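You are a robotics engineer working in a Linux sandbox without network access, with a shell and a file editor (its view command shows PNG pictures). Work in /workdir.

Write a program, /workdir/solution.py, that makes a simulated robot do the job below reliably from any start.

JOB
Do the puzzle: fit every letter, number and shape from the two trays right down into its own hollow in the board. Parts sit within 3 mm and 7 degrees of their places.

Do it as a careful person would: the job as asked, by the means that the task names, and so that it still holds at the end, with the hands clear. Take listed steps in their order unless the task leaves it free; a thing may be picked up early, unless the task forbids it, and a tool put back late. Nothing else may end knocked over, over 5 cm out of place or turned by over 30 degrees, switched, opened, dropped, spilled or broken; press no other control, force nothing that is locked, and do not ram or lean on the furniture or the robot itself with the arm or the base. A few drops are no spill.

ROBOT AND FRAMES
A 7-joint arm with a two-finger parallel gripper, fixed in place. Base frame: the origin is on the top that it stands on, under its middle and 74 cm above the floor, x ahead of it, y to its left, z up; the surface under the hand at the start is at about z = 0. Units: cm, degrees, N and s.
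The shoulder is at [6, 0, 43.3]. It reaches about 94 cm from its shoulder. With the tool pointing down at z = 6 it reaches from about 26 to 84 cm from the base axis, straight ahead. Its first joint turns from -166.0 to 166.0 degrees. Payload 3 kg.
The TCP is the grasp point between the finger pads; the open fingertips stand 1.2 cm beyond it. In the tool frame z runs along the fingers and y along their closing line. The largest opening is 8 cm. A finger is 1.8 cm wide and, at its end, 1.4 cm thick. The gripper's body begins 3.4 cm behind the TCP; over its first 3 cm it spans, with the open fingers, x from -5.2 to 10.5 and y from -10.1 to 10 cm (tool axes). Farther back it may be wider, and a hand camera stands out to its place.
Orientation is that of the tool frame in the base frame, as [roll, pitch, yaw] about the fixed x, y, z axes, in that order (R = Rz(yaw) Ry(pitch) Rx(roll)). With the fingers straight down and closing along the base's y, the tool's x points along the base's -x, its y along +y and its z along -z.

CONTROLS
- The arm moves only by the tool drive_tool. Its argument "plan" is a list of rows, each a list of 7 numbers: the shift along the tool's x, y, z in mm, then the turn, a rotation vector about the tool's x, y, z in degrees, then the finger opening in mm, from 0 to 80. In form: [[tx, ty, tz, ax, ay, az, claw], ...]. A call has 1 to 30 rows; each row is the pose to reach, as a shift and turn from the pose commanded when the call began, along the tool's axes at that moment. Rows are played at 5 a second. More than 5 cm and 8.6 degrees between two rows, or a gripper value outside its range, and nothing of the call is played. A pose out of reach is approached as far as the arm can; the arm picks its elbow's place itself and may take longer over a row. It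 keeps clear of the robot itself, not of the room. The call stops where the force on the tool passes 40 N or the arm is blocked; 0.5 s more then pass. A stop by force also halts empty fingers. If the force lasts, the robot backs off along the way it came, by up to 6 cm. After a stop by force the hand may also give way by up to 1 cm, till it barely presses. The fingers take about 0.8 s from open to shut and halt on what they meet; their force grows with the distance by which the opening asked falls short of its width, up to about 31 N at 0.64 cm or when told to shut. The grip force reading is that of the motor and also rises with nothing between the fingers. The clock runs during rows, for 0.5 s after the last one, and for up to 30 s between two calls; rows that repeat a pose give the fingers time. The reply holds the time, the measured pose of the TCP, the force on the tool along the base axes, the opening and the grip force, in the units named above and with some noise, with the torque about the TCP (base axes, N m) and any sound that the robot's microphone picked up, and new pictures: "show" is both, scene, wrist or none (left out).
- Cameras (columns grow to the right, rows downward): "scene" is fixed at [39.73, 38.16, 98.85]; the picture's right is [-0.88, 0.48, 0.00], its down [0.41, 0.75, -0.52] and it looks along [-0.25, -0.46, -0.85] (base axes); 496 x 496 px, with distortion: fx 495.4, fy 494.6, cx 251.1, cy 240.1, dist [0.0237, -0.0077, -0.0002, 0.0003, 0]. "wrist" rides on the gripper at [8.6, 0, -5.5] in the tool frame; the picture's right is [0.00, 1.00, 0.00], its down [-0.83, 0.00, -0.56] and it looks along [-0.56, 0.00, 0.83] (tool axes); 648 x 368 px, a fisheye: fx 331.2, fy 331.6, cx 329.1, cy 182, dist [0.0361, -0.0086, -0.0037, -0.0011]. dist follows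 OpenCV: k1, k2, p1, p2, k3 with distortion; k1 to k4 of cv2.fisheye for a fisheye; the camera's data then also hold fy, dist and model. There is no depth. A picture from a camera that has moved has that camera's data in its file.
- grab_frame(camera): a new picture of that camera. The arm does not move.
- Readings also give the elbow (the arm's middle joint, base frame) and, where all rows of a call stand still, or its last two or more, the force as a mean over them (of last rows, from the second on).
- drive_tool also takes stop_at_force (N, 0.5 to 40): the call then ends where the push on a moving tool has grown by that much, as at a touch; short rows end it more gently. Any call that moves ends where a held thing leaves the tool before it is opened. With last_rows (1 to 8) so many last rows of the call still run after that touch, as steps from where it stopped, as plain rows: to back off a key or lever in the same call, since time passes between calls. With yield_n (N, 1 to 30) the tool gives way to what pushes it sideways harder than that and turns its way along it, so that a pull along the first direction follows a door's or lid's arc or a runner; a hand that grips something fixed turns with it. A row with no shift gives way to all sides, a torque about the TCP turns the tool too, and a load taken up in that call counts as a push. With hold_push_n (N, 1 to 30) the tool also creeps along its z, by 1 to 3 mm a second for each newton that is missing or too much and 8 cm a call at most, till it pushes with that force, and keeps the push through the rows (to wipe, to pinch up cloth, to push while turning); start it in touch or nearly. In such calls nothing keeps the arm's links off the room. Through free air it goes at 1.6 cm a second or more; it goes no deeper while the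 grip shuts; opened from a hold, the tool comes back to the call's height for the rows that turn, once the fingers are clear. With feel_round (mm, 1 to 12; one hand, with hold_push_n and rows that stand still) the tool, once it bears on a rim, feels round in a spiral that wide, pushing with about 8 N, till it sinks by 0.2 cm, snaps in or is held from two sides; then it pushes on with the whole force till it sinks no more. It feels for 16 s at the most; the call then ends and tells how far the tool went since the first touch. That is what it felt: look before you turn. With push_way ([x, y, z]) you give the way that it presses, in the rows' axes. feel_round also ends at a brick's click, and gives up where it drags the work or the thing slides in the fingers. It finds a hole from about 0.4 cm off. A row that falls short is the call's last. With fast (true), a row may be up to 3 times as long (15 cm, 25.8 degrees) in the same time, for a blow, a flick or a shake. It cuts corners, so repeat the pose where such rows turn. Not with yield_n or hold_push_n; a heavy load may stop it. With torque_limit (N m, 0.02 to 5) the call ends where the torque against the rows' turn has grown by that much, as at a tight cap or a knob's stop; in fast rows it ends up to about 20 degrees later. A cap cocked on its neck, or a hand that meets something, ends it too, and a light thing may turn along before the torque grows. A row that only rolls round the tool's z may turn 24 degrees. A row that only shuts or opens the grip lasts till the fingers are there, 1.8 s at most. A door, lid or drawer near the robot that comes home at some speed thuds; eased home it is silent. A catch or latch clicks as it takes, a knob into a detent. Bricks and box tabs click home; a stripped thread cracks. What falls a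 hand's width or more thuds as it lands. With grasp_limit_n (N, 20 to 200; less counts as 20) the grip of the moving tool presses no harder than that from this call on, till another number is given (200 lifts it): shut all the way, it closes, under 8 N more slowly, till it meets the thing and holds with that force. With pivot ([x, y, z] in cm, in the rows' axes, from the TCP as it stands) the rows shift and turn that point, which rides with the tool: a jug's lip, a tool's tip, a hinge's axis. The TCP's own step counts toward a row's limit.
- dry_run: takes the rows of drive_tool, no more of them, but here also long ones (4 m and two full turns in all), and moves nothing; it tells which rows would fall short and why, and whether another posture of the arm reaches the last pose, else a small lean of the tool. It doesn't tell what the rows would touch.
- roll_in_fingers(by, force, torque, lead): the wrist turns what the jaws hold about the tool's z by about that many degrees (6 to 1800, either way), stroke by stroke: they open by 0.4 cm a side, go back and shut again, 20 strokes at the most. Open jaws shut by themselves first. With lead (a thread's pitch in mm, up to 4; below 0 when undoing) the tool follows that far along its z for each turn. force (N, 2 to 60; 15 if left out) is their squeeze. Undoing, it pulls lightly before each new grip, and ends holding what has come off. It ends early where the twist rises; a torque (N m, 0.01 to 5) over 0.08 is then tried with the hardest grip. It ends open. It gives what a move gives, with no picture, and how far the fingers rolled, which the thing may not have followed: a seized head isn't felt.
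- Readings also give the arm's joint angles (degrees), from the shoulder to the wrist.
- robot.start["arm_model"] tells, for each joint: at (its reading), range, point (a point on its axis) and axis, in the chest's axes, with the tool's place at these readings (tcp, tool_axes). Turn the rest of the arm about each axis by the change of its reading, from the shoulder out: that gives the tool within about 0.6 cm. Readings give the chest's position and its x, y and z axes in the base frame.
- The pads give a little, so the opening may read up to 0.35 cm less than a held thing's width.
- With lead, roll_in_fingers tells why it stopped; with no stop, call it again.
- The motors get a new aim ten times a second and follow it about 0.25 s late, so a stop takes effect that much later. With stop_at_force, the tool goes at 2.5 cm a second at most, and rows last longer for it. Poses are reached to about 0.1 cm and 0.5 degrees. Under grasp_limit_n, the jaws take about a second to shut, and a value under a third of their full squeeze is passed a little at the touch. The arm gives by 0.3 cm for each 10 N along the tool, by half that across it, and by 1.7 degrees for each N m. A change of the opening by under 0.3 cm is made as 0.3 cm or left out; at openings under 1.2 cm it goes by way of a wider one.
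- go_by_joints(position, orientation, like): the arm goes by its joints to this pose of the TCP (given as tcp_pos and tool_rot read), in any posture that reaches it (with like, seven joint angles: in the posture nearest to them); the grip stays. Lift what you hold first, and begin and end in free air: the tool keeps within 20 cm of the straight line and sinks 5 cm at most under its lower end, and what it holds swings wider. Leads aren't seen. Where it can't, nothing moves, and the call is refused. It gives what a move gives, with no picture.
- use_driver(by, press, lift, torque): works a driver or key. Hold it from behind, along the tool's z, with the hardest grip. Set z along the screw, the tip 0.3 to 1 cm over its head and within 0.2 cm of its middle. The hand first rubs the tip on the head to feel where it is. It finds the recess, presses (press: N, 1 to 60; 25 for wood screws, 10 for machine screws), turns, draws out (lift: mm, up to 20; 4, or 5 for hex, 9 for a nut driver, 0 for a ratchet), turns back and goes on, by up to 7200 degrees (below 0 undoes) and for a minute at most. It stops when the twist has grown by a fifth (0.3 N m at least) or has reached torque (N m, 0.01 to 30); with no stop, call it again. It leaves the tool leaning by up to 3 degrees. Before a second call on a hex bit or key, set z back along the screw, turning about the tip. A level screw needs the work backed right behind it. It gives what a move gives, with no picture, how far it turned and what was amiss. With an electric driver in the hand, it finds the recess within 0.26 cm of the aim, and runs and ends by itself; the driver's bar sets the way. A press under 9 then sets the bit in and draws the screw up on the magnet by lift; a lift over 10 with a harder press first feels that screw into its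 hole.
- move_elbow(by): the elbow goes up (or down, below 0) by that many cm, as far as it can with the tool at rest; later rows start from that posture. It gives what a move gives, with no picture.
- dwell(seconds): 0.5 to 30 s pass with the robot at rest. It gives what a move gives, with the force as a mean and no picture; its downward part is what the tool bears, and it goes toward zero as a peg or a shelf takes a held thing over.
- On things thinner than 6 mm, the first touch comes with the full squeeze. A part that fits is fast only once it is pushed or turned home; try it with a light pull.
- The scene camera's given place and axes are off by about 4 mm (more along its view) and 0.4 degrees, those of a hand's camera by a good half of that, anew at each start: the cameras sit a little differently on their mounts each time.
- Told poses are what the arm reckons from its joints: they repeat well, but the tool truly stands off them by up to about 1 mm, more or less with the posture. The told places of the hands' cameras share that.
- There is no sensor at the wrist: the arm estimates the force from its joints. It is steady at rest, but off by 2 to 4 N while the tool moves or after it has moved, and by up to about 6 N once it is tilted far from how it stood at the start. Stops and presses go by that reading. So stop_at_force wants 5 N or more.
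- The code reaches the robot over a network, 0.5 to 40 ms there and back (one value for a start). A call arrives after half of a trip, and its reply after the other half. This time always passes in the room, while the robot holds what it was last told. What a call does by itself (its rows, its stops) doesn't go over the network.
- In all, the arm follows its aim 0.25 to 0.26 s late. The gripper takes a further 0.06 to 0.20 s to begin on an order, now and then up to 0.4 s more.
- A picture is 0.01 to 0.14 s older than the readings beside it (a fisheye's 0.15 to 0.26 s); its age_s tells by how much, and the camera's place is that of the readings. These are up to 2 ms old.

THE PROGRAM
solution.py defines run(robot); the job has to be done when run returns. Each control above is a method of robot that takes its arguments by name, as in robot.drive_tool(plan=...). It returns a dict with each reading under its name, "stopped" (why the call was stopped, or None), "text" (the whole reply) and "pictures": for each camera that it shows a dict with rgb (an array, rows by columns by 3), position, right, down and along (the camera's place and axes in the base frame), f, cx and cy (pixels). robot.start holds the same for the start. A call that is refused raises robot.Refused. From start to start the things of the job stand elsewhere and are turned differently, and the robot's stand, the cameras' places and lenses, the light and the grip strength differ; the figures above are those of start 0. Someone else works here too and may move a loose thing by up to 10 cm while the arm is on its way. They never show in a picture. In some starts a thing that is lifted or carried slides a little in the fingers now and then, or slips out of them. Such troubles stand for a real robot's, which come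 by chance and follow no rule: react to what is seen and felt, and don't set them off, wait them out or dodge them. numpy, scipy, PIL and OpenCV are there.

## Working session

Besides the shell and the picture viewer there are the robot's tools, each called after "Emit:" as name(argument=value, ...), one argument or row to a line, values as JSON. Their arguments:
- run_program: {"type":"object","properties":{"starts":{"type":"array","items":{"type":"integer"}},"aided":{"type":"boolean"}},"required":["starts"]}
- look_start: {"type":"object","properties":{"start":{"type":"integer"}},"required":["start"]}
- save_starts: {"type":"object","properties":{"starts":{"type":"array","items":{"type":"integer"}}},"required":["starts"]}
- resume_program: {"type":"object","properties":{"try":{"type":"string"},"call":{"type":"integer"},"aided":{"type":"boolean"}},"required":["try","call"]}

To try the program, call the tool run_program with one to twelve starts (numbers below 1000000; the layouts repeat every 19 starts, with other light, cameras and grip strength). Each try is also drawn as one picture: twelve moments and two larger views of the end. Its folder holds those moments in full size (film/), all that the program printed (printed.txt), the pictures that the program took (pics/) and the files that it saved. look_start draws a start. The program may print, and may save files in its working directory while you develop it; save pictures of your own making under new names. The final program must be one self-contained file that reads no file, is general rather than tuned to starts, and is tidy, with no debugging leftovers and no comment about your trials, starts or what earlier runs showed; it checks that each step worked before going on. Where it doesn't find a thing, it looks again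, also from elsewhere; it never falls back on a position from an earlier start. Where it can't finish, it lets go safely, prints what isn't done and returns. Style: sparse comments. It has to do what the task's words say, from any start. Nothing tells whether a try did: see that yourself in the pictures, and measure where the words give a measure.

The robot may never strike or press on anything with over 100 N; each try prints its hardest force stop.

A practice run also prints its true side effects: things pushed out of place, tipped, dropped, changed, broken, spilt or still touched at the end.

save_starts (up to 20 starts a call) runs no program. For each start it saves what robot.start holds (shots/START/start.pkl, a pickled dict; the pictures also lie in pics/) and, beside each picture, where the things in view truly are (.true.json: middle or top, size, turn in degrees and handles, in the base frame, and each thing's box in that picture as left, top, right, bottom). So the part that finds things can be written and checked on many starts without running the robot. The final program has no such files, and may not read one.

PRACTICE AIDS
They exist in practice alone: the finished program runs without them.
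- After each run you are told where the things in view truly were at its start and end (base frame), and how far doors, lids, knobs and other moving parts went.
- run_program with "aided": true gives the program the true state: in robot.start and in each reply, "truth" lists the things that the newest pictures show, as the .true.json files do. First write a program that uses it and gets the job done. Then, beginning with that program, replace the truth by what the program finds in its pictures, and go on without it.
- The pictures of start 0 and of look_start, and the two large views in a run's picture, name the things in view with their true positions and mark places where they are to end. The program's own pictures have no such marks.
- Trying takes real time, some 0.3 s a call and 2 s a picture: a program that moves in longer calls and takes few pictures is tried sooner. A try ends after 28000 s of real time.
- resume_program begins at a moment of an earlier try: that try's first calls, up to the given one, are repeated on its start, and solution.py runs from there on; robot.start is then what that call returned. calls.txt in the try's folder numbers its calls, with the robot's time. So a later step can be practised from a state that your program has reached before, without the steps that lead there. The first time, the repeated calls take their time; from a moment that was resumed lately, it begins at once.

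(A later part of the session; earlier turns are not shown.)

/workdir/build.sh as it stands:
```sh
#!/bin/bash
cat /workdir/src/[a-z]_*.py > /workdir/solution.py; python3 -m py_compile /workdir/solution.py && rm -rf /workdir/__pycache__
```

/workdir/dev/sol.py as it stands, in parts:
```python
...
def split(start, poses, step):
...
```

Emit:
run_program(
  starts=[2],
)

```text
start 2: the program ran to its end; ended at 360 s after 293 calls; force stops 0; side effects: none; picture: runs/006_start2/film.png
truly, at the start (base frame, cm): puzzle board middle [33.6, 8.3, 0.8], turned -94.0 degrees; capital a piece middle [22.4, -19.7, 1.5], turned -70.0 degrees; capital b piece middle [28.7, 34.3, 1.5], turned -130.0 degrees; capital c piece middle [30.3, -30.6, 1.5], turned -42.0 degrees; small a piece middle [37.0, 34.2, 1.5], turned -109.0 degrees; small b piece middle [39.5, -20.8, 1.5], turned -61.0 degrees; small c piece middle [20.2, 47.1, 1.5], turned -150.0 degrees; number one piece middle [38.9, -31.2, 1.5], turned -79.0 degrees; number two piece middle [38.1, 47.6, 1.5], turned -119.0 degrees; number three piece middle [31.0, -20.3, 1.5], turned -50.0 degrees; circle piece middle [20.1, 36.5, 1.5], turned -92.0 degrees; triangle piece middle [29.9, 48.2, 1.5], turned -71.0 degrees; square piece middle [21.7, -30.0, 1.5], turned -125.0 degrees; star piece middle [33.9, 41.0, 1.5], turned -80.0 degrees; left puzzle tray middle [29.1, 41.2, 0.8], turned -92.0 degrees; yellow lead middle [29.1, 60.0, 0.3]
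truly, at the end (base frame, cm): puzzle board middle [33.6, 8.3, 0.8], turned -94.0 degrees; capital a piece middle [41.9, 21.3, 2.0], turned -94.0 degrees; capital b piece middle [41.5, 14.7, 2.0], turned -94.0 degrees; capital c piece middle [41.0, 8.1, 2.0], turned -94.0 degrees; small a piece middle [34.0, 21.9, 2.0], turned -95.0 degrees; small b piece middle [34.1, 15.3, 2.0], turned -93.0 degrees; small c piece middle [33.0, 8.8, 2.0], turned -94.0 degrees; number one piece middle [27.1, 22.3, 2.0], turned -94.0 degrees; number two piece middle [26.6, 15.8, 2.0], turned -93.0 degrees; number three piece middle [26.2, 9.1, 2.0], turned -94.0 degrees; circle piece middle [37.1, 1.5, 2.0], turned -173.0 degrees; triangle piece middle [36.7, -5.3, 2.0], turned -94.0 degrees; square piece middle [29.1, 2.0, 2.0], turned -94.0 degrees; star piece middle [28.6, -5.0, 2.0], turned -166.0 degrees; left puzzle tray middle [29.1, 41.2, 0.8], turned -92.0 degrees; right puzzle tray middle [30.6, -25.4, 0.8], turned -94.0 degrees
.02] [-0.20 1.20 3.10] True
  check circle [0.03 0.01 0.06] [0.29 1.35 -0.16] [1.00 154]
plan A 0.81 4.32 [-1.09 19.99] -25.63 dry runs 2
  seen [22.37 -19.57 0.51] -69.46 0.05 moved [0.04 0.08 0.01]
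  grip -0.11 off [0.07 -0.09 0.02]
  held [0.06 0.05 0.09] [-0.25 0.43 -0.05] [0.98 150]
  board [0.16 -0.06 0.02] -0.08 [1.00 304]
  held [-0.04 0.01 -0.00] [-0.28 0.22 -0.18] [0.95 147]
  board [-0.03 0.01 -0.00] 0.00 [1.00 97]
  hover [-0.03 -0.03 1.07] [-0.21 0.10 0.22]
  hover [-0.04 -0.00 0.81] [0.00 -0.33 0.28]
  push 0 [0.01 -0.00 0.02] [0.50 1.40 2.20] True
  check A [-0.03 -0.01 0.00] [-0.25 -0.15 -0.02] [1.00 215]
plan B 0.97 3.71 [-39.88 20.01] -3.71 dry runs 2
  seen [28.76 34.34 0.52] -129.80 0.01 moved [-0.02 -0.08 0.02]
  grip -0.04 off [0.08 0.01 0.04]
  held [0.04 0.05 0.04] [-1.19 -1.16 -1.42] [0.97 132]
  board [-0.06 0.03 -0.02] -0.03 [1.00 224]
  held [-0.02 -0.00 0.01] [-0.34 0.40 0.35] [0.93 128]
  board [0.03 0.01 0.00] 0.02 [1.00 98]
  hover [-0.03 0.04 1.03] [-0.48 -0.22 0.35]
  hover [0.02 -0.10 0.80] [-0.00 -0.04 -0.12]
  push 0 [-0.05 0.02 0.09] [-0.10 1.00 1.80] True
  check B [-0.02 -0.04 0.05] [-0.66 -0.52 0.55] [1.00 279]
plan C 1.50 5.40 [-41.31 19.99] -93.72 dry runs 2
  seen [30.27 -30.55 0.50] -41.43 0.03 moved [-0.02 0.01 -0.00]
  grip -0.14 off [-0.01 0.02 -0.06]
  held [0.02 0.01 0.00] [-0.35 0.15 0.45] [0.95 210]
  board [-0.01 -0.09 0.00] -0.05 [1.00 125]
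  held [0.02 0.02 0.02] [0.49 -0.07 -0.18] [0.94 210]
  board [-0.01 0.02 -0.00] 0.01 [1.00 17]
  hover [0.02 0.00 1.00] [0.13 0.12 0.31]
  hover [0.03 0.01 0.81] [0.13 0.12 -0.19]
  push 0 [-0.03 -0.02 0.04] [0.60 1.30 2.90] True
  check C [-0.11 -0.02 -0.07] [-0.32 0.77 0.17] [0.85 225]
  check A [0.01 0.16 -0.07] [-0.40 -0.51 0.31] [0.97 117]
  check B [0.03 0.15 -0.07] [0.59 -0.26 0.08] [0.98 221]
  check C [0.07 0.08 -0.11] [1.57 0.95 0.52] [0.94 216]
  check a [-0.05 0.19 -0.02] [-2.28 1.33 0.33] [0.97 164]
  check b [-0.03 0.14 -0.11] [-1.44 1.33 1.32] [0.99 194]
  check c [-0.07 0.07 0.06] [-0.63 -2.20 0.47] [0.99 125]
  check 1 [-0.04 0.15 0.17] [2.03 2.89 -0.94] [0.98 179]
  check 2 [-0.06 0.09 0.08] [1.16 0.49 -0.04] [0.99 198]
  check 3 [-0.05 0.08 0.11] [-0.20 2.16 -0.15] [0.98 173]
  check circle [-0.01 0.05 -0.10] [0.30 -1.39 -0.11] [0.99 133]
  check triangle [0.01 0.01 -0.22] [1.88 0.53 -0.31] [1.00 166]
  check square [-0.08 0.16 -0.16] [3.24 -1.05 -0.12] [0.98 180]
  check star [-0.07 -0.03 -0.09] [-0.06 -2.30 -0.21] [1.00 164]
not done: []
cpu 14
```

View /workdir/runs/006_start2/film.png

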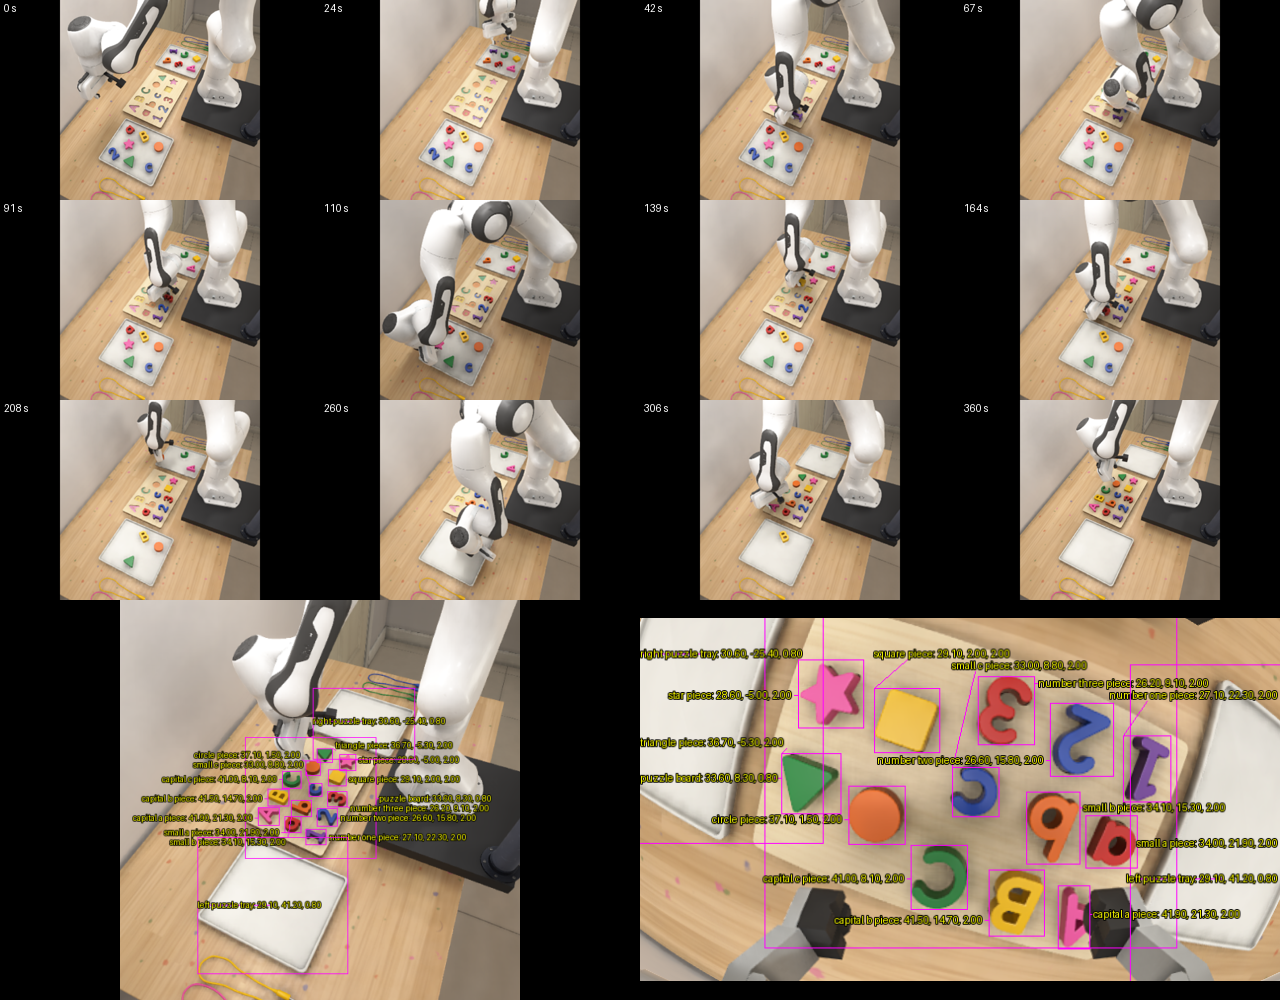

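```bash
cd /workdir; ls runs/006_start2; grep -v "blob\|hover" runs/006_start2/printed.txt | head -120
```

```text
calls.txt
film
film.png
pics
printed.txt
rec.pkl
solution.py
calibrate [-0.07 -0.10 0.24] [-0.20 0.02 -0.27] [33.59 8.26 1.61] -93.70 [1.00 4551]
plan 1 0.75 2.08 [12.02 20.00] -3.70 dry runs 2
  seen [38.87 -31.19 0.50] -78.31 0.01 moved [-0.05 -0.06 0.00]
  grip -0.09 off [0.01 -0.02 -0.10]
  held [-0.01 0.11 0.03] [0.90 -0.05 0.68] [0.85 161]
  board [0.13 -0.01 0.01] -0.02 [1.00 633]
  held [-0.01 -0.02 0.01] [0.33 0.24 0.09] [0.92 163]
  board [-0.02 0.05 -0.01] 0.00 [1.00 351]
  push 0 [-0.05 0.05 0.05] [0.20 -0.40 1.20] True
  check 1 [-0.01 0.04 -0.02] [3.26 0.31 0.48] [0.96 149]
plan 2 0.50 5.40 [60.91 19.99] 86.28 dry runs 2
  seen [38.16 47.65 0.51] -119.16 0.03 moved [0.06 0.00 0.01]
  grip -0.10 off [0.06 0.00 0.01]
  held [-0.01 0.02 -0.02] [0.41 -0.03 0.19] [0.98 218]
  board [-0.05 0.02 -0.02] -0.00 [1.00 584]
  held [-0.00 -0.03 0.02] [-0.11 -0.22 -0.15] [1.00 217]
  board [-0.03 -0.02 -0.00] 0.01 [1.00 514]
  push 0 [-0.05 -0.02 0.05] [3.20 2.10 1.70] True
  check 2 [0.01 0.03 -0.06] [1.88 1.79 0.02] [0.92 222]
plan 3 1.51 3.31 [26.71 20.00] -17.70 dry runs 2
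  seen [31.04 -20.23 0.50] -49.33 0.03 moved [0.05 0.01 0.00]
  grip -0.07 off [0.01 -0.00 -0.06]
  held [-0.08 0.11 0.03] [0.13 0.05 0.06] [0.98 188]
  board [-0.03 -0.04 0.01] 0.04 [0.99 714]
  held [0.01 0.04 0.01] [0.21 0.38 0.18] [0.85 185]
  board [0.02 0.08 0.03] 0.00 [1.00 270]
  push 0 [-0.02 -0.02 0.02] [1.20 0.40 0.90] True
  check 3 [0.02 -0.09 -0.06] [2.23 0.37 0.07] [0.91 216]
plan star 0.80 3.27 [43.94 20.00] -41.67 dry runs 2
  seen [33.68 41.02 0.51] -79.99 0.00 moved [0.01 0.00 0.01]
  grip -0.11 off [0.04 -0.00 -0.04]
  held [-0.03 0.08 -0.00] [-0.49 0.45 -0.05] [0.97 173]
  board [-0.17 -0.02 -0.03] 0.11 [1.00 349]
  held [0.03 0.01 0.02] [0.09 0.19 0.11] [0.99 173]
  board [0.08 -0.02 0.03] -0.05 [1.00 280]
  push 0 [0.05 -0.03 0.03] [0.40 0.60 1.00] True
  check star [-0.01 -0.04 0.04] [-0.33 -0.26 0.14] [1.00 183]
plan square 0.05 3.99 [-34.29 19.99] -3.61 dry runs 2
  seen [21.66 -29.99 0.51] -34.39 0.01 moved [-0.05 0.05 0.01]
  grip -0.09 off [0.01 -0.02 0.03]
  held [0.09 0.08 -0.02] [0.23 0.34 -0.03] [0.98 186]
  board [0.05 -0.03 -0.02] -0.09 [1.00 448]
  held [-0.05 0.01 0.04] [0.34 0.32 0.16] [0.99 186]
  board [0.00 0.04 0.02] -0.00 [1.00 121]
  push 0 [-0.06 -0.01 0.04] [-0.20 0.60 1.70] True
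  check square [-0.08 -0.00 0.02] [-0.07 0.47 -0.27] [1.00 186]
plan a 0.38 3.71 [-19.08 19.97] -3.70 dry runs 2
  seen [37.04 34.29 0.52] -108.97 0.02 moved [-0.03 0.03 0.01]
  grip -0.04 off [0.02 0.05 0.02]
  held [-0.01 0.07 0.01] [0.23 -0.34 0.93] [0.99 173]
  board [0.11 -0.04 -0.02] -0.01 [1.00 467]
  held [-0.04 0.02 0.01] [0.07 0.49 -0.09] [0.99 173]
  board [0.02 0.03 0.00] 0.02 [1.00 204]
  push 0 [-0.02 0.01 0.08] [1.30 0.60 1.80] True
  check a [0.01 -0.02 0.07] [0.61 0.48 -0.62] [0.93 193]
plan c 1.30 3.78 [1.82 20.01] 58.30 dry runs 2
  seen [20.26 47.14 0.51] -150.53 0.02 moved [0.06 0.13 0.00]
  grip -0.07 off [-0.01 0.02 -0.03]
  held [-0.03 0.04 0.03] [0.63 -0.63 0.22] [0.97 155]
  board [-0.14 -0.03 0.00] -0.03 [1.00 324]
  held [0.02 -0.01 0.01] [-0.43 0.66 0.11] [0.90 155]
  board [0.02 0.02 0.00] 0.02 [0.99 196]
  push 0 [0.01 0.00 0.01] [0.20 -0.20 0.90] True
  check c [0.05 -0.01 0.07] [-0.97 -1.85 2.22] [0.91 159]
plan b 0.59 3.73 [29.56 20.01] -3.69 dry runs 2
  seen [39.53 -20.65 0.51] -60.15 0.02 moved [0.08 -0.07 0.01]
  grip -0.06 off [-0.01 -0.03 -0.02]
  held [-0.02 0.07 0.02] [-0.40 -0.82 -0.68] [0.99 169]
  board [0.06 -0.06 0.00] 0.01 [1.00 287]
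  held [-0.04 0.02 -0.01] [0.34 0.82 -0.04] [0.96 167]
  board [-0.00 0.04 -0.01] 0.00 [1.00 72]
  push 0 [0.02 -0.03 0.03] [0.30 -0.20 1.70] True
  check b [0.00 -0.03 -0.00] [-0.47 0.48 0.86] [0.97 221]
plan triangle 0.09 4.36 [49.05 20.00] 26.32 dry runs 2
  seen [29.35 47.99 0.51] 49.04 0.01 moved [0.03 0.03 0.01]
  grip -0.07 off [-0.01 0.04 0.01]
  held [-0.01 0.11 0.01] [0.89 -0.07 0.25] [0.87 162]
  board [-0.13 0.02 0.03] 0.00 [0.98 229]
  held [-0.08 -0.02 0.02] [-0.00 0.24 -0.05] [0.97 162]
  board [0.00 0.00 0.00] 0.00 [0.00 13]
  push 0 [0.06 -0.02 0.55] [1.00 0.80 2.40] True
  held [0.04 0.01 -0.01] [-0.08 -0.30 -0.03] [0.88 160]
  board [-0.02 -0.01 -0.00] -0.02 [1.00 17]
  push 1 [0.00 0.01 -0.00] [1.50 0.70 3.20] True
  check triangle [0.00 -0.00 0.06] [-0.15 -0.25 -0.40] [0.99 168]
plan circle 0.65 4.38 [74.75 19.99] -3.68 dry runs 2
  seen [20.08 36.56 0.51] -44.75 0.00 moved [-0.09 -0.03 0.01]
  grip -0.13 off [-0.02 0.01 0.04]
  held [-0.01 0.09 -0.02] [-0.52 0.22 1.18] [1.00 137]
  board [0.04 -0.08 -0.03] 0.07 [1.00 336]
  held [-0.04 -0.01 0.01] [0.28 0.34 0.07] [1.00 141]
  board [0.01 0.06 0.02] 0.00 [1.00 138]
  push 0 [0.03 0.02 0.49] [-0.10 0.50 1.90] True
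  held [0.02 -0.01 0.03] [0.24 -0.15 0.35] [1.00 148]
  board [-0.02 0.03 -0.00] -0.03 [0.99 150]
  push 1 [0.03 -0.06 0.02] [-0.20 1.20 3.10] True
  check circle [0.03 0.01 0.06] [0.29 1.35 -0.16] [1.00 154]
plan A 0.81 4.32 [-1.09 19.99] -25.63 dry runs 2
  seen [22.37 -19.57 0.51] -69.46 0.05 moved [0.04 0.08 0.01]
  grip -0.11 off [0.07 -0.09 0.02]
  held [0.06 0.05 0.09] [-0.25 0.43 -0.05] [0.98 150]
  board [0.16 -0.06 0.02] -0.08 [1.00 304]
  held [-0.04 0.01 -0.00] [-0.28 0.22 -0.18] [0.95 147]
  board [-0.03 0.01 -0.00] 0.00 [1.00 97]
  push 0 [0.01 -0.00 0.02] [0.50 1.40 2.20] True
  check A [-0.03 -0.01 0.00] [-0.25 -0.15 -0.02] [1.00 215]
plan B 0.97 3.71 [-39.88 20.01] -3.71 dry runs 2
  seen [28.76 34.34 0.52] -129.80 0.01 moved [-0.02 -0.08 0.02]
  grip -0.04 off [0.08 0.01 0.04]
  held [0.04 0.05 0.04] [-1.19 -1.16 -1.42] [0.97 132]
  board [-0.06 0.03 -0.02] -0.03 [1.00 224]
  held [-0.02 -0.00 0.01] [-0.34 0.40 0.35] [0.93 128]
  board [0.03 0.01 0.00] 0.02 [1.00 98]
  push 0 [-0.05 0.02 0.09] [-0.10 1.00 1.80] True
  check B [-0.02 -0.04 0.05] [-0.66 -0.52 0.55] [1.00 279]
plan C 1.50 5.40 [-41.31 19.99] -93.72 dry runs 2
  seen [30.27 -30.55 0.50] -41.43 0.03 moved [-0.02 0.01 -0.00]
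  grip -0.14 off [-0.01 0.02 -0.06]
  held [0.02 0.01 0.00] [-0.35 0.15 0.45] [0.95 210]
  board [-0.01 -0.09 0.00] -0.05 [1.00 125]
```

```bash
cd /workdir; cat > src/e_log.py <<'EOF'


import builtins
_log = open("log.txt", "w")
_clock = [0, 0.0]


def LOG(*items):
    def show(v):
        if isinstance(v, (tuple, list, np.ndarray)):
            return "[" + " ".join(show(x) for x in v) + "]"
        return f"{v:.2f}" if isinstance(v, (float, np.floating)) else str(v)
    builtins.print(f"{_clock[0]:3d}", *map(show, items), file=_log, flush=True)


def print(*items):
    LOG("!!", *items)
    builtins.print(*items)
EOF
cat > src/z_record.py <<'EOF'


import pickle, time
_run = run


class Recorder:
    def __init__(self, robot):
        self.robot, self.start, self.Refused, self.calls = robot, robot.start, robot.Refused, []

    def __getattr__(self, name):
        def call(**kw):
            _clock[0] += 1
            try:
                reply = getattr(self.robot, name)(**kw)
            except self.Refused as e:
                print("REFUSED", name, e)
                self.calls.append((name, kw, None))
                raise
            self.calls.append((name, kw, reply))
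            if name == "dry_run" and "fall short" in reply["text"]:
                LOG("   dry:", reply["text"][:130])
            if "hear" in reply["text"] or "sound" in reply["text"]:
                print("   SOUND", [l for l in reply["text"].split("\n") if "hear" in l or "sound" in l])
            return reply
        return call


def run(robot):
    rec = Recorder(robot)
    t = time.process_time()
    try:
        _run(rec)
    finally:
        print("cpu", round(time.process_time() - t))
        pickle.dump((rec.start, rec.calls), open("rec.pkl", "wb"))
EOF
./build.sh; du -sh runs/006_start2; df -h /workdir | tail -1
```

```text
71M	runs/006_start2
/dev/vda        252G  1.7G   80G   2% /
```

Emit:
run_program(
  starts=[1,5,4,8],
)

```text
start 1: the program crashed; ended at 103 s after 80 calls; force stops 0; side effects: puzzle number two is still touched; picture: runs/007_start1/film.png
truly, at the start (base frame, cm): puzzle board middle [24.3, 12.7, 0.8], turned -89.0 degrees; capital a piece middle [16.8, -14.7, 1.5], turned -70.0 degrees; capital b piece middle [25.1, 39.8, 1.5], turned -133.0 degrees; capital c piece middle [24.6, -25.7, 1.5], turned -42.0 degrees; small a piece middle [33.3, 39.4, 1.5], turned -112.0 degrees; small b piece middle [33.9, -16.0, 1.5], turned -61.0 degrees; small c piece middle [17.1, 52.9, 1.5], turned -153.0 degrees; number one piece middle [33.2, -26.5, 1.5], turned -79.0 degrees; number two piece middle [35.0, 52.7, 1.5], turned -122.0 degrees; number three piece middle [25.4, -15.4, 1.5], turned -50.0 degrees; circle piece middle [16.5, 42.4, 1.5], turned -95.0 degrees; triangle piece middle [26.8, 53.6, 1.5], turned -74.0 degrees; square piece middle [16.0, -25.1, 1.5], turned -125.0 degrees; star piece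 middle [30.5, 46.3, 1.5], turned -83.0 degrees; green lead middle [24.1, -39.0, 0.3]; right puzzle tray middle [25.0, -20.5, 0.8], turned -94.0 degrees
truly, at the end (base frame, cm): puzzle board middle [24.3, 12.7, 0.8], turned -89.0 degrees; capital a piece middle [16.8, -14.7, 1.5], turned -70.0 degrees; capital b piece middle [25.1, 39.8, 1.5], turned -133.0 degrees; small a piece middle [33.3, 39.4, 1.5], turned -112.0 degrees; small c piece middle [17.1, 52.9, 1.5], turned -153.0 degrees; number one piece middle [16.6, 26.0, 2.0], turned -89.0 degrees; number two piece middle [17.3, 19.6, 2.6], turned -92.0 degrees; number three piece middle [25.4, -15.4, 1.5], turned -50.0 degrees; circle piece middle [16.5, 42.4, 1.5], turned -95.0 degrees; triangle piece middle [26.8, 53.6, 1.5], turned -74.0 degrees; square piece middle [16.0, -25.1, 1.5], turned -125.0 degrees; star piece middle [30.5, 46.3, 1.5], turned -83.0 degrees; left puzzle tray middle [25.7, 46.7, 0.8], turned -95.0 degrees; right puzzle tray middle [25.0, -20.5, 0.8], turned -94.0 degrees; yellow plug middle [12.7, 63.7, 0.6], turned -90.0 degrees
2: it cannot be made out in the fingers
2: a move was stopped in row 6: the held thing left the tool; the commanded pose is now the measured one
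cpu 11
Traceback (most recent call last):
  File "solution.py", line 1066, in solve
    self.do_piece(shape)
    ~~~~~~~~~~~~~^^^^^^^
  File "solution.py", line 1041, in do_piece
    self.hold = self.take(shape, plan)
                ~~~~~~~~~^^^^^^^^^^^^^
  File "solution.py", line 962, in take
    arm.move([raised(tool, LIFT), raised(tool, LIFT), stand_off(tool)], step=1.5)
    ~~~~~~~~^^^^^^^^^^^^^^^^^^^^^^^^^^^^^^^^^^^^^^^^^^^^^^^^^^^^^^^^^^^^^^^^^^^^^
  File "solution.py", line 663, in move
    raise Setback(f"a move was {self.reply['stopped']}")
<run_path>.Setback: a move was stopped in row 6: the held thing left the tool; the commanded pose is now the measured one

During handling of the above exception, another exception occurred:

Traceback (most recent call last):
  File "solution.py", line 1129, in run
    _run(rec)
    ~~~~^^^^^
  File "solution.py", line 1077, in run
    job.solve()
    ~~~~~~~~~^^
  File "solution.py", line 1069, in solve
    self.recover(shape)
    ~~~~~~~~~~~~^^^^^^^
  File "solution.py", line 1049, in recover
    arm.play(split(arm.pose, [raised(arm.pose, -4)], 0.3), stop_at_force=7)
    ~~~~~~~~^^^^^^^^^^^^^^^^^^^^^^^^^^^^^^^^^^^^^^^^^^^^^^^^^^^^^^^^^^^^^^^
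  File "solution.py", line 655, in play
    raise Setback("it slipped out of the fingers")
<run_path>.Setback: it slipped out of the fingers

start 5: the program ran to its end; ended at 1106 s after 910 calls; force stops 0; side effects: none; picture: runs/007_start5/film.png
truly, at the start (base frame, cm): puzzle board middle [25.2, 8.2, 0.8], turned -92.0 degrees; capital a piece middle [20.9, -18.9, 1.5], turned -69.0 degrees; capital b piece middle [31.0, 34.1, 1.5], turned -128.0 degrees; capital c piece middle [28.9, -29.8, 1.5], turned -41.0 degrees; small a piece middle [39.2, 34.4, 1.5], turned -107.0 degrees; small b piece middle [38.0, -19.8, 1.5], turned -60.0 degrees; small c piece middle [21.9, 46.5, 1.5], turned -148.0 degrees; number one piece middle [37.5, -30.3, 1.5], turned -78.0 degrees; number two piece middle [39.8, 47.8, 1.5], turned -117.0 degrees; number three piece middle [29.5, -19.5, 1.5], turned -49.0 degrees; circle piece middle [22.2, 36.0, 1.5], turned -90.0 degrees; triangle piece middle [31.6, 48.0, 1.5], turned -69.0 degrees; square piece middle [20.3, -29.3, 1.5], turned -124.0 degrees; star piece middle [35.8, 41.0, 1.5], turned -78.0 degrees; right puzzle tray middle [29.2, -24.6, 0.8], turned -93.0 degrees
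truly, at the end (base frame, cm): puzzle board middle [25.1, 7.0, 0.8], turned -93.0 degrees; capital a piece middle [33.3, 20.2, 2.0], turned -93.0 degrees; capital b piece middle [29.9, 19.8, 3.8], turned -60.0 degrees; capital c piece middle [32.8, 13.0, 2.5], turned -93.0 degrees; small a piece middle [25.2, 20.6, 2.0], turned -93.0 degrees; small b piece middle [25.5, 14.0, 2.0], turned -93.0 degrees; small c piece middle [24.5, 7.5, 2.0], turned -95.0 degrees; number one piece middle [18.5, 20.9, 2.0], turned -94.0 degrees; number two piece middle [18.2, 14.4, 2.0], turned -93.0 degrees; number three piece middle [17.8, 7.8, 2.0], turned -93.0 degrees; circle piece middle [28.7, 0.1, 2.0], turned -155.0 degrees; triangle piece middle [27.4, -7.1, 2.0], turned 147.0 degrees; square piece middle [20.8, 0.7, 2.0], turned -94.0 degrees; star piece middle [20.2, -6.3, 2.0], turned -165.0 degrees; left puzzle tray middle [31.0, 41.0, 0.8], turned -90.0 degrees; right puzzle tray middle [29.2, -24.6, 0.8], turned -93.0 degrees
triangle: it is not down in its hollow
triangle: it is not down in its hollow
B: it is not down in its hollow
B: the fingers met something on the way down
C: the hollow is not where it was
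C: the hollow is not where it was
while searching, a place could not be looked at
while searching, a pose was out of reach
while searching, a place could not be looked at
triangle: it was not found
while searching, a pose was out of reach
while searching, a place could not be looked at
while searching, a pose was out of reach
while searching, a place could not be looked at
triangle: it was not found
while searching, a pose was out of reach
while searching, a place could not be looked at
B: the hollow is not where it was
B: the hollow is not where it was
C: the hollow is not where it was
C: the hollow is not where it was
while searching, a pose was out of reach
while searching, a place could not be looked at
triangle: it was not found
while searching, a pose was out of reach
while searching, a place could not be looked at
while searching, a pose was out of reach
while searching, a place could not be looked at
triangle: it was not found
while searching, a pose was out of reach
while searching, a place could not be looked at
B: it does not lie where it was seen
B: the fingers met something on the way down
C: the hollow is not where it was
C: the hollow is not where it was
not done: ['A', 'B', 'C', 'a', 'b', 'c', '1', '2', '3', 'circle', 'triangle', 'square', 'star']
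cpu 46

start 4: the program ran to its end; ended at 388 s after 317 calls; force stops 0; side effects: none; picture: runs/007_start4/film.png
truly, at the start (base frame, cm): puzzle board middle [37.5, 1.3, 0.8], turned -132.0 degrees; capital a piece middle [16.0, -15.7, 1.5], turned -111.0 degrees; capital b piece middle [59.3, 17.7, 1.5], turned -168.0 degrees; capital c piece middle [14.7, -29.1, 1.5], turned -83.0 degrees; small a piece middle [65.8, 12.6, 1.5], turned -147.0 degrees; small b piece middle [28.1, -27.8, 1.5], turned -102.0 degrees; small c piece middle [60.3, 33.0, 1.5], turned 172.0 degrees; number one piece middle [20.7, -35.3, 1.5], turned -120.0 degrees; number two piece middle [74.8, 22.6, 1.5], turned -157.0 degrees; number three piece middle [22.1, -21.9, 1.5], turned -91.0 degrees; circle piece middle [53.7, 24.8, 1.5], turned -130.0 degrees; triangle piece middle [68.6, 28.0, 1.5], turned -109.0 degrees; square piece middle [8.6, -23.1, 1.5], turned -166.0 degrees; star piece middle [67.4, 20.0, 1.5], turned -118.0 degrees; left puzzle tray middle [63.7, 23.0, 0.8], turned -130.0 degrees; right puzzle tray middle [18.4, -25.5, 0.8], turned -135.0 degrees
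truly, at the end (base frame, cm): puzzle board middle [37.5, 1.3, 0.8], turned -132.0 degrees; capital a piece middle [52.2, 6.4, 2.0], turned -133.0 degrees; capital b piece middle [47.7, 1.4, 2.0], turned -133.0 degrees; capital c piece middle [43.2, -3.4, 2.0], turned -133.0 degrees; small a piece middle [46.3, 11.7, 2.0], turned -132.0 degrees; small b piece middle [42.3, 6.5, 2.0], turned -132.0 degrees; small c piece middle [37.5, 2.0, 2.0], turned -133.0 degrees; number one piece middle [41.2, 16.2, 2.0], turned -132.0 degrees; number two piece middle [36.8, 11.5, 2.0], turned -132.0 degrees; number three piece middle [32.2, 6.5, 2.0], turned -132.0 degrees; circle piece middle [36.1, -6.3, 2.0], turned -164.0 degrees; triangle piece middle [31.5, -11.3, 2.0], turned -132.0 degrees; square piece middle [30.1, -0.9, 2.0], turned -132.0 degrees; star piece middle [25.4, -6.0, 2.0], turned 155.0 degrees; left puzzle tray middle [63.7, 23.0, 0.8], turned -130.0 degrees; right puzzle tray middle [18.4, -25.5, 0.8], turned -135.0 degrees
not done: ['a', '1', 'star']
cpu 18

start 8: the program ran to its end; ended at 435 s after 354 calls; force stops 0; side effects: none; picture: runs/007_start8/film.png
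truly, at the start (base frame, cm): puzzle board middle [25.6, 16.9, 0.8], turned -90.0 degrees; capital a piece middle [20.8, -9.9, 1.5], turned -70.0 degrees; capital b piece middle [30.5, 43.8, 1.5], turned -125.0 degrees; capital c piece middle [28.6, -20.9, 1.5], turned -42.0 degrees; small a piece middle [38.8, 44.4, 1.5], turned -104.0 degrees; small b piece middle [38.0, -11.2, 1.5], turned -61.0 degrees; small c piece middle [20.9, 55.7, 1.5], turned -145.0 degrees; number one piece middle [37.2, -21.7, 1.5], turned -79.0 degrees; number two piece middle [38.7, 57.9, 1.5], turned -114.0 degrees; number three piece middle [30.0, -13.7, 1.5], turned 106.0 degrees; circle piece middle [21.7, 45.2, 1.5], turned -87.0 degrees; triangle piece middle [30.4, 57.7, 1.5], turned -66.0 degrees; square piece middle [20.0, -20.3, 1.5], turned -125.0 degrees; star piece middle [35.0, 50.9, 1.5], turned -75.0 degrees; left puzzle tray middle [30.2, 50.6, 0.8], turned -87.0 degrees
truly, at the end (base frame, cm): puzzle board middle [25.6, 16.9, 0.8], turned -90.0 degrees; capital a piece middle [33.1, 30.4, 2.0], turned -90.0 degrees; capital b piece middle [33.1, 23.8, 2.0], turned -90.0 degrees; capital c piece middle [32.9, 17.2, 2.0], turned -90.0 degrees; small a piece middle [25.1, 30.5, 2.0], turned -91.0 degrees; small b piece middle [25.7, 23.9, 2.0], turned -90.0 degrees; small c piece middle [25.0, 17.4, 2.0], turned -91.0 degrees; number one piece middle [18.3, 30.5, 2.0], turned -91.0 degrees; number two piece middle [18.3, 24.0, 2.0], turned -91.0 degrees; number three piece middle [18.2, 17.3, 2.0], turned -91.0 degrees; circle piece middle [29.5, 10.2, 2.0], turned -127.0 degrees; triangle piece middle [28.6, 3.0, 2.0], turned 150.0 degrees; square piece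 middle [21.5, 10.4, 2.0], turned -91.0 degrees; star piece middle [21.4, 3.4, 2.0], turned -162.0 degrees; left puzzle tray middle [30.2, 50.6, 0.8], turned -87.0 degrees; right puzzle tray middle [29.0, -15.7, 0.8], turned -94.0 degrees
c: it slipped out of the fingers
triangle: it is not down in its hollow
not done: ['a', '1']
cpu 20
```

```bash
cd /workdir; cat runs/007_start1/log.txt | grep -v blob; tail -22 runs/007_start1/calls.txt | cut -c1-200; ls runs/007_start1/pics | tail
```

```text
 13 calibrate [-0.11 0.10 0.15] [-0.37 0.05 0.14] [24.33 12.61 1.59] -88.89 [1.00 4303]
 28 plan 1 0.89 2.08 [10.74 20.00] 1.11 dry runs 2
 31   seen [33.21 -26.42 0.49] -78.90 0.00 moved [0.10 -0.05 -0.01]
 34   grip -0.10 off [-0.03 -0.03 0.01]
 37   held [0.02 0.05 -0.00] [-0.38 -0.45 -0.44] [0.92 180]
 37   board [0.00 -0.02 0.02] 0.01 [1.00 684]
 40   held [-0.25 0.05 0.24] [0.34 3.17 0.05] [0.82 180]
 40   board [-0.01 0.00 0.02] 0.00 [1.00 167]
 41   hover [-0.00 0.01 0.94] [-0.25 0.11 -0.05]
 42   hover [0.05 0.02 0.87] [0.14 0.02 -0.07]
 43   push 0 [0.03 -0.03 0.75] [-3.20 -0.30 1.10] True
 45   held [0.17 -0.06 -0.16] [-0.75 -0.51 0.64] [0.95 180]
 45   board [0.00 0.04 -0.00] -0.02 [1.00 174]
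 46   hover [-0.01 -0.04 1.01] [-0.05 -0.18 -0.19]
 47   hover [0.00 0.01 0.79] [0.04 0.12 0.08]
 48   push 1 [0.00 -0.02 -0.02] [-3.40 -0.10 1.30] True
 52   check 1 [0.01 -0.00 -0.08] [-0.20 0.50 -0.13] [0.95 185]
 54 plan 2 3.83 3.37 [-29.87 20.00] 3.10 dry runs 2
 56   seen [35.04 52.73 0.47] -121.84 0.01 moved [0.00 -0.02 -0.03]
 59   grip -0.07 off [-0.03 0.03 0.03]
 62   held [-0.04 0.06 0.03] [0.62 0.07 -2.48] [0.92 206]
 62   board [0.01 -0.04 -0.02] -0.03 [0.98 663]
 65   held [0.00 0.00 0.00] [0.00 0.00 0.00] [0.00 0]
 65 !! 2: it cannot be made out in the fingers
 73 plan 2 3.22 3.37 [3.03 29.71] 3.06 dry runs 2
 75   seen [16.83 19.57 1.00] -89.12 0.00 moved [0.00 0.03 -0.06]
 78   grip -0.07 off [-0.00 -0.06 -0.06]
 79 !! 2: a move was stopped in row 6: the held thing left the tool; the commanded pose is now the measured one
 80 !! cpu 11
59 78.3 s drive_tool
60 80.5 s drive_tool
61 83.6 s drive_tool
62 83.6 s grab_frame
63 85.4 s drive_tool
64 86.5 s drive_tool
65 86.5 s grab_frame
66 88.4 s drive_tool
67 89.7 s drive_tool
68 91.0 s drive_tool
69 92.2 s drive_tool
70 92.2 s grab_frame
71 93.3 s drive_tool
72 93.4 s dry_run
73 93.4 s dry_run
74 94.9 s drive_tool
75 94.9 s grab_frame
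76 96.5 s drive_tool
77 98.2 s drive_tool
78 99.5 s drive_tool
79 101.0 s drive_tool
80 103.3 s drive_tool
067_wrist.json
067_wrist.png
074_wrist.json
074_wrist.png
078_wrist.json
078_wrist.png
084_wrist.json
084_wrist.png
089_wrist.json
089_wrist.png
```

```bash
cd /workdir; grep -v "blob" runs/007_start5/log.txt | awk '/plan b/{p=1} p' | head -120
```

```text
179 plan b 1.73 3.73 [29.76 20.00] -2.39 dry runs 2
181   seen [38.05 -19.82 0.50] -60.33 0.02 moved [0.26 0.04 0.00]
184   grip -0.04 off [0.04 -0.03 0.01]
187   held [0.04 -0.09 0.05] [-0.01 -0.45 -0.41] [0.98 177]
187   board [-0.03 -0.03 0.01] -0.01 [1.00 309]
190   held [-0.06 0.02 -0.01] [-0.07 0.65 -0.04] [1.00 176]
190   board [-0.01 -0.01 -0.01] -0.02 [1.00 95]
191   hover [-0.02 -0.01 1.01] [-0.09 0.12 0.05]
192   hover [-0.00 0.01 0.72] [0.01 0.12 0.01]
193   push 0 [-0.06 -0.00 0.06] [0.30 0.10 1.00] True
197   check b [-0.04 0.00 0.04] [-0.28 0.20 0.55] [0.95 223]
199 plan triangle 0.16 4.36 [110.38 20.02] -32.43 dry runs 2
202   seen [30.98 47.64 0.50] -69.40 0.00 moved [-0.01 -0.16 0.00]
205   grip -0.07 off [-0.05 0.01 -0.07]
209   held [0.02 -0.10 -0.24] [0.13 -0.93 -0.06] [0.95 166]
209   board [0.12 0.07 0.06] 0.09 [1.00 292]
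212   held [0.04 0.00 -0.06] [-0.17 0.08 -0.11] [0.96 167]
212   board [0.00 -0.04 0.01] -0.04 [1.00 170]
213   hover [-0.01 -0.00 1.03] [-0.23 0.09 -0.24]
214   hover [0.01 -0.03 0.76] [0.28 0.01 0.18]
215   push 0 [0.03 -0.03 -0.01] [-0.20 -0.10 -0.40] True
219   check triangle [-0.06 0.03 0.29] [-0.64 0.31 -0.19] [0.90 168]
219 !! triangle: it is not down in its hollow
222 plan triangle 0.04 4.36 [-32.52 20.05] -32.37 dry runs 2
224   seen [28.04 -5.34 1.57] 147.48 0.01 moved [-0.11 0.03 0.52]
227   grip -0.16 off [-0.02 0.02 0.00]
230   held [-0.05 -0.09 -0.39] [0.75 -0.02 -0.48] [0.92 163]
230   board [-0.04 -0.01 0.01] -0.08 [1.00 300]
233   held [0.08 -0.01 -0.08] [0.04 -0.03 0.01] [0.94 164]
233   board [0.00 -0.02 0.01] -0.03 [1.00 186]
234   hover [0.01 0.04 1.04] [-0.14 0.07 0.01]
235   hover [-0.01 -0.06 0.81] [-0.14 0.07 0.01]
236   push 0 [0.05 -0.04 0.02] [-1.30 -1.10 -0.50] True
240   check triangle [-0.07 0.01 0.27] [-0.74 0.50 -0.10] [0.90 168]
240 !! triangle: it is not down in its hollow
243 plan circle 0.65 4.38 [60.86 19.98] -2.49 dry runs 2
245   seen [22.13 35.98 0.51] -57.55 0.00 moved [-0.01 0.03 0.02]
248   grip -0.09 off [-0.03 0.04 0.02]
251   held [0.06 -0.10 0.08] [-0.12 -0.06 0.64] [0.97 147]
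251   board [-0.04 -0.01 -0.03] 0.08 [1.00 339]
254   held [-0.03 0.03 0.03] [0.06 0.36 0.04] [0.97 148]
254   board [-0.01 0.01 -0.01] -0.02 [0.98 156]
255   hover [-0.02 0.02 1.06] [0.13 0.19 -0.09]
256   hover [0.05 -0.03 0.74] [-0.34 0.22 -0.13]
257   push 0 [0.01 0.03 -0.04] [-2.30 -2.10 0.50] True
261   check circle [-0.02 0.07 0.00] [0.88 0.72 -0.21] [1.00 154]
263 plan A 0.89 4.32 [-1.39 19.98] -24.44 dry runs 2
265   seen [20.90 -18.94 0.51] -69.30 0.03 moved [0.06 -0.05 0.02]
268   grip -0.09 off [0.05 -0.02 0.05]
271   held [0.00 -0.11 -0.10] [0.89 3.38 -0.31] [0.99 168]
271   board [-0.09 0.01 -0.05] -0.04 [1.00 303]
274   held [-0.05 -0.01 -0.05] [0.26 0.88 0.06] [0.97 171]
274   board [-0.05 -0.02 -0.00] -0.03 [1.00 104]
275   hover [-0.01 -0.05 1.09] [-0.15 -0.05 -0.13]
276   hover [-0.01 0.01 0.79] [-0.15 -0.05 -0.13]
277   push 0 [-0.03 0.01 0.06] [-2.10 -0.40 1.50] True
281   check A [-0.01 0.10 0.07] [-1.07 -0.11 0.45] [0.97 212]
283 plan B 0.94 3.71 [-38.38 20.05] -2.50 dry runs 2
285   seen [30.92 34.07 0.52] -128.17 0.03 moved [0.03 -0.01 0.03]
288   grip -0.05 off [-0.01 0.03 0.04]
291   held [-0.03 -0.05 0.04] [-0.43 -1.19 -0.29] [0.99 159]
291   board [0.07 0.11 0.00] 0.01 [1.00 215]
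294   held [-0.03 -0.02 0.01] [-0.07 0.65 0.17] [0.95 159]
294   board [-0.01 -0.07 0.01] -0.05 [1.00 99]
295   hover [-0.03 0.21 1.21] [-0.29 -0.28 0.29]
296   hover [0.06 0.23 0.96] [-0.00 -0.09 -0.02]
297   push 0 [0.05 -0.08 0.77] [-1.90 1.30 1.90] True
299   held [0.09 -1.34 -0.63] [0.75 -0.84 0.02] [0.91 118]
299   board [0.05 -0.00 0.01] -0.03 [0.15 138]
300   hover [-0.08 -0.05 1.10] [-0.04 0.40 0.32]
301   hover [0.02 0.06 0.77] [-0.06 -0.10 -0.28]
302   push 1 [0.04 -0.03 0.73] [1.50 -2.10 -0.50] True
304   held [0.01 0.02 -0.00] [-0.25 -0.11 -0.15] [0.92 119]
304   board [0.03 0.00 0.00] -0.01 [0.12 143]
305   hover [-0.04 0.01 0.98] [-0.03 -0.22 -0.24]
306   hover [0.07 0.00 0.80] [-0.01 0.28 0.26]
307   push 2 [-0.01 0.03 0.71] [-0.90 0.30 -0.20] True
309   held [-0.00 -0.06 0.00] [-0.11 0.23 0.02] [0.95 117]
309   board [0.02 0.00 0.00] -0.00 [0.14 144]
310   hover [-0.03 -0.04 0.95] [-0.05 0.20 0.14]
311   hover [-0.00 0.03 0.77] [-0.16 -0.29 0.18]
312   push 3 [0.01 0.03 0.70] [-0.70 -1.90 0.70] True
314   held [-0.02 0.00 -0.00] [-0.01 -0.24 0.02] [0.96 117]
314   board [0.03 -0.01 0.01] -0.01 [0.22 143]
315   hover [-0.03 -0.03 0.96] [-0.06 -0.04 0.16]
316   hover [-0.05 -0.02 0.83] [-0.06 -0.04 -0.34]
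317   push 4 [0.06 0.02 0.71] [-2.00 0.60 -0.20] True
321   check B [-0.11 -0.11 -0.58] [-2.53 2.48 -0.86] [0.21 216]
321 !! B: it is not down in its hollow
324 plan B 0.47 3.71 [-2.42 19.96] -2.55 dry runs 2
341 plan B 0.92 3.71 [-56.89 19.12] -2.55 dry runs 2
343   seen [29.83 4.03 1.75] -137.15 12.75 moved [0.04 0.13 -0.14]
345 plan B 2.05 5.40 [43.14 32.73] 87.44 dry runs 2
347   seen [30.05 4.28 1.63] -135.48 0.09 moved [0.22 0.25 -0.12]
349 plan B 2.28 5.75 [70.54 20.07] 113.44 dry runs 2
351   seen [30.00 4.32 1.64] -135.57 0.07 moved [-0.05 0.04 0.01]
353 !! B: the fingers met something on the way down
356 plan C 3.19 5.04 [88.72 20.00] 37.45 dry runs 2
358   seen [28.89 -29.75 0.49] -41.02 0.02 moved [0.25 0.07 -0.01]
361   grip -0.03 off [0.01 0.06 -0.08]
364   held [0.02 -0.01 0.05] [0.21 0.15 -0.05] [0.98 226]
364   board [0.10 -0.19 -0.00] -0.11 [0.16 168]
364 !! C: the hollow is not where it was
372 plan C 1.65 5.30 [63.69 19.72] 63.45 dry runs 2
374   seen [36.03 10.96 1.60] -92.64 0.03 moved [-0.05 -0.01 -0.05]
377   grip -0.08 off [-0.00 -0.00 0.01]
380   held [0.01 0.02 0.01] [0.31 0.00 0.60] [0.90 221]
380   board [0.07 -0.17 -0.00] -0.26 [0.15 134]
380 !! C: the hollow is not where it was
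388 plan triangle 0.82 4.36 [-30.28 20.64] -32.55 dry runs 2
434    dry: would fall short: row 6, 7, 8, 9 (row 6: the arm would meet the robot's body; short by 29.9 cm and 99.0 degrees; another posture o
434 !! while searching, a place could not be looked at
453 !! while searching, a pose was out of reach
475    dry: would fall short: row 6, 7, 8, 9 (row 6: the arm would meet the robot's body; short by 29.9 cm and 97.0 degrees; another posture o
475 !! while searching, a place could not be looked at
475 !! triangle: it was not found
498 !! while searching, a pose was out of reach
519    dry: would fall short: row 6, 7, 8, 9 (row 6: the arm would meet the robot's body; short by 31.8 cm and 105.0 degrees; another posture 
519 !! while searching, a place could not be looked at
538 !! while searching, a pose was out of reach
```

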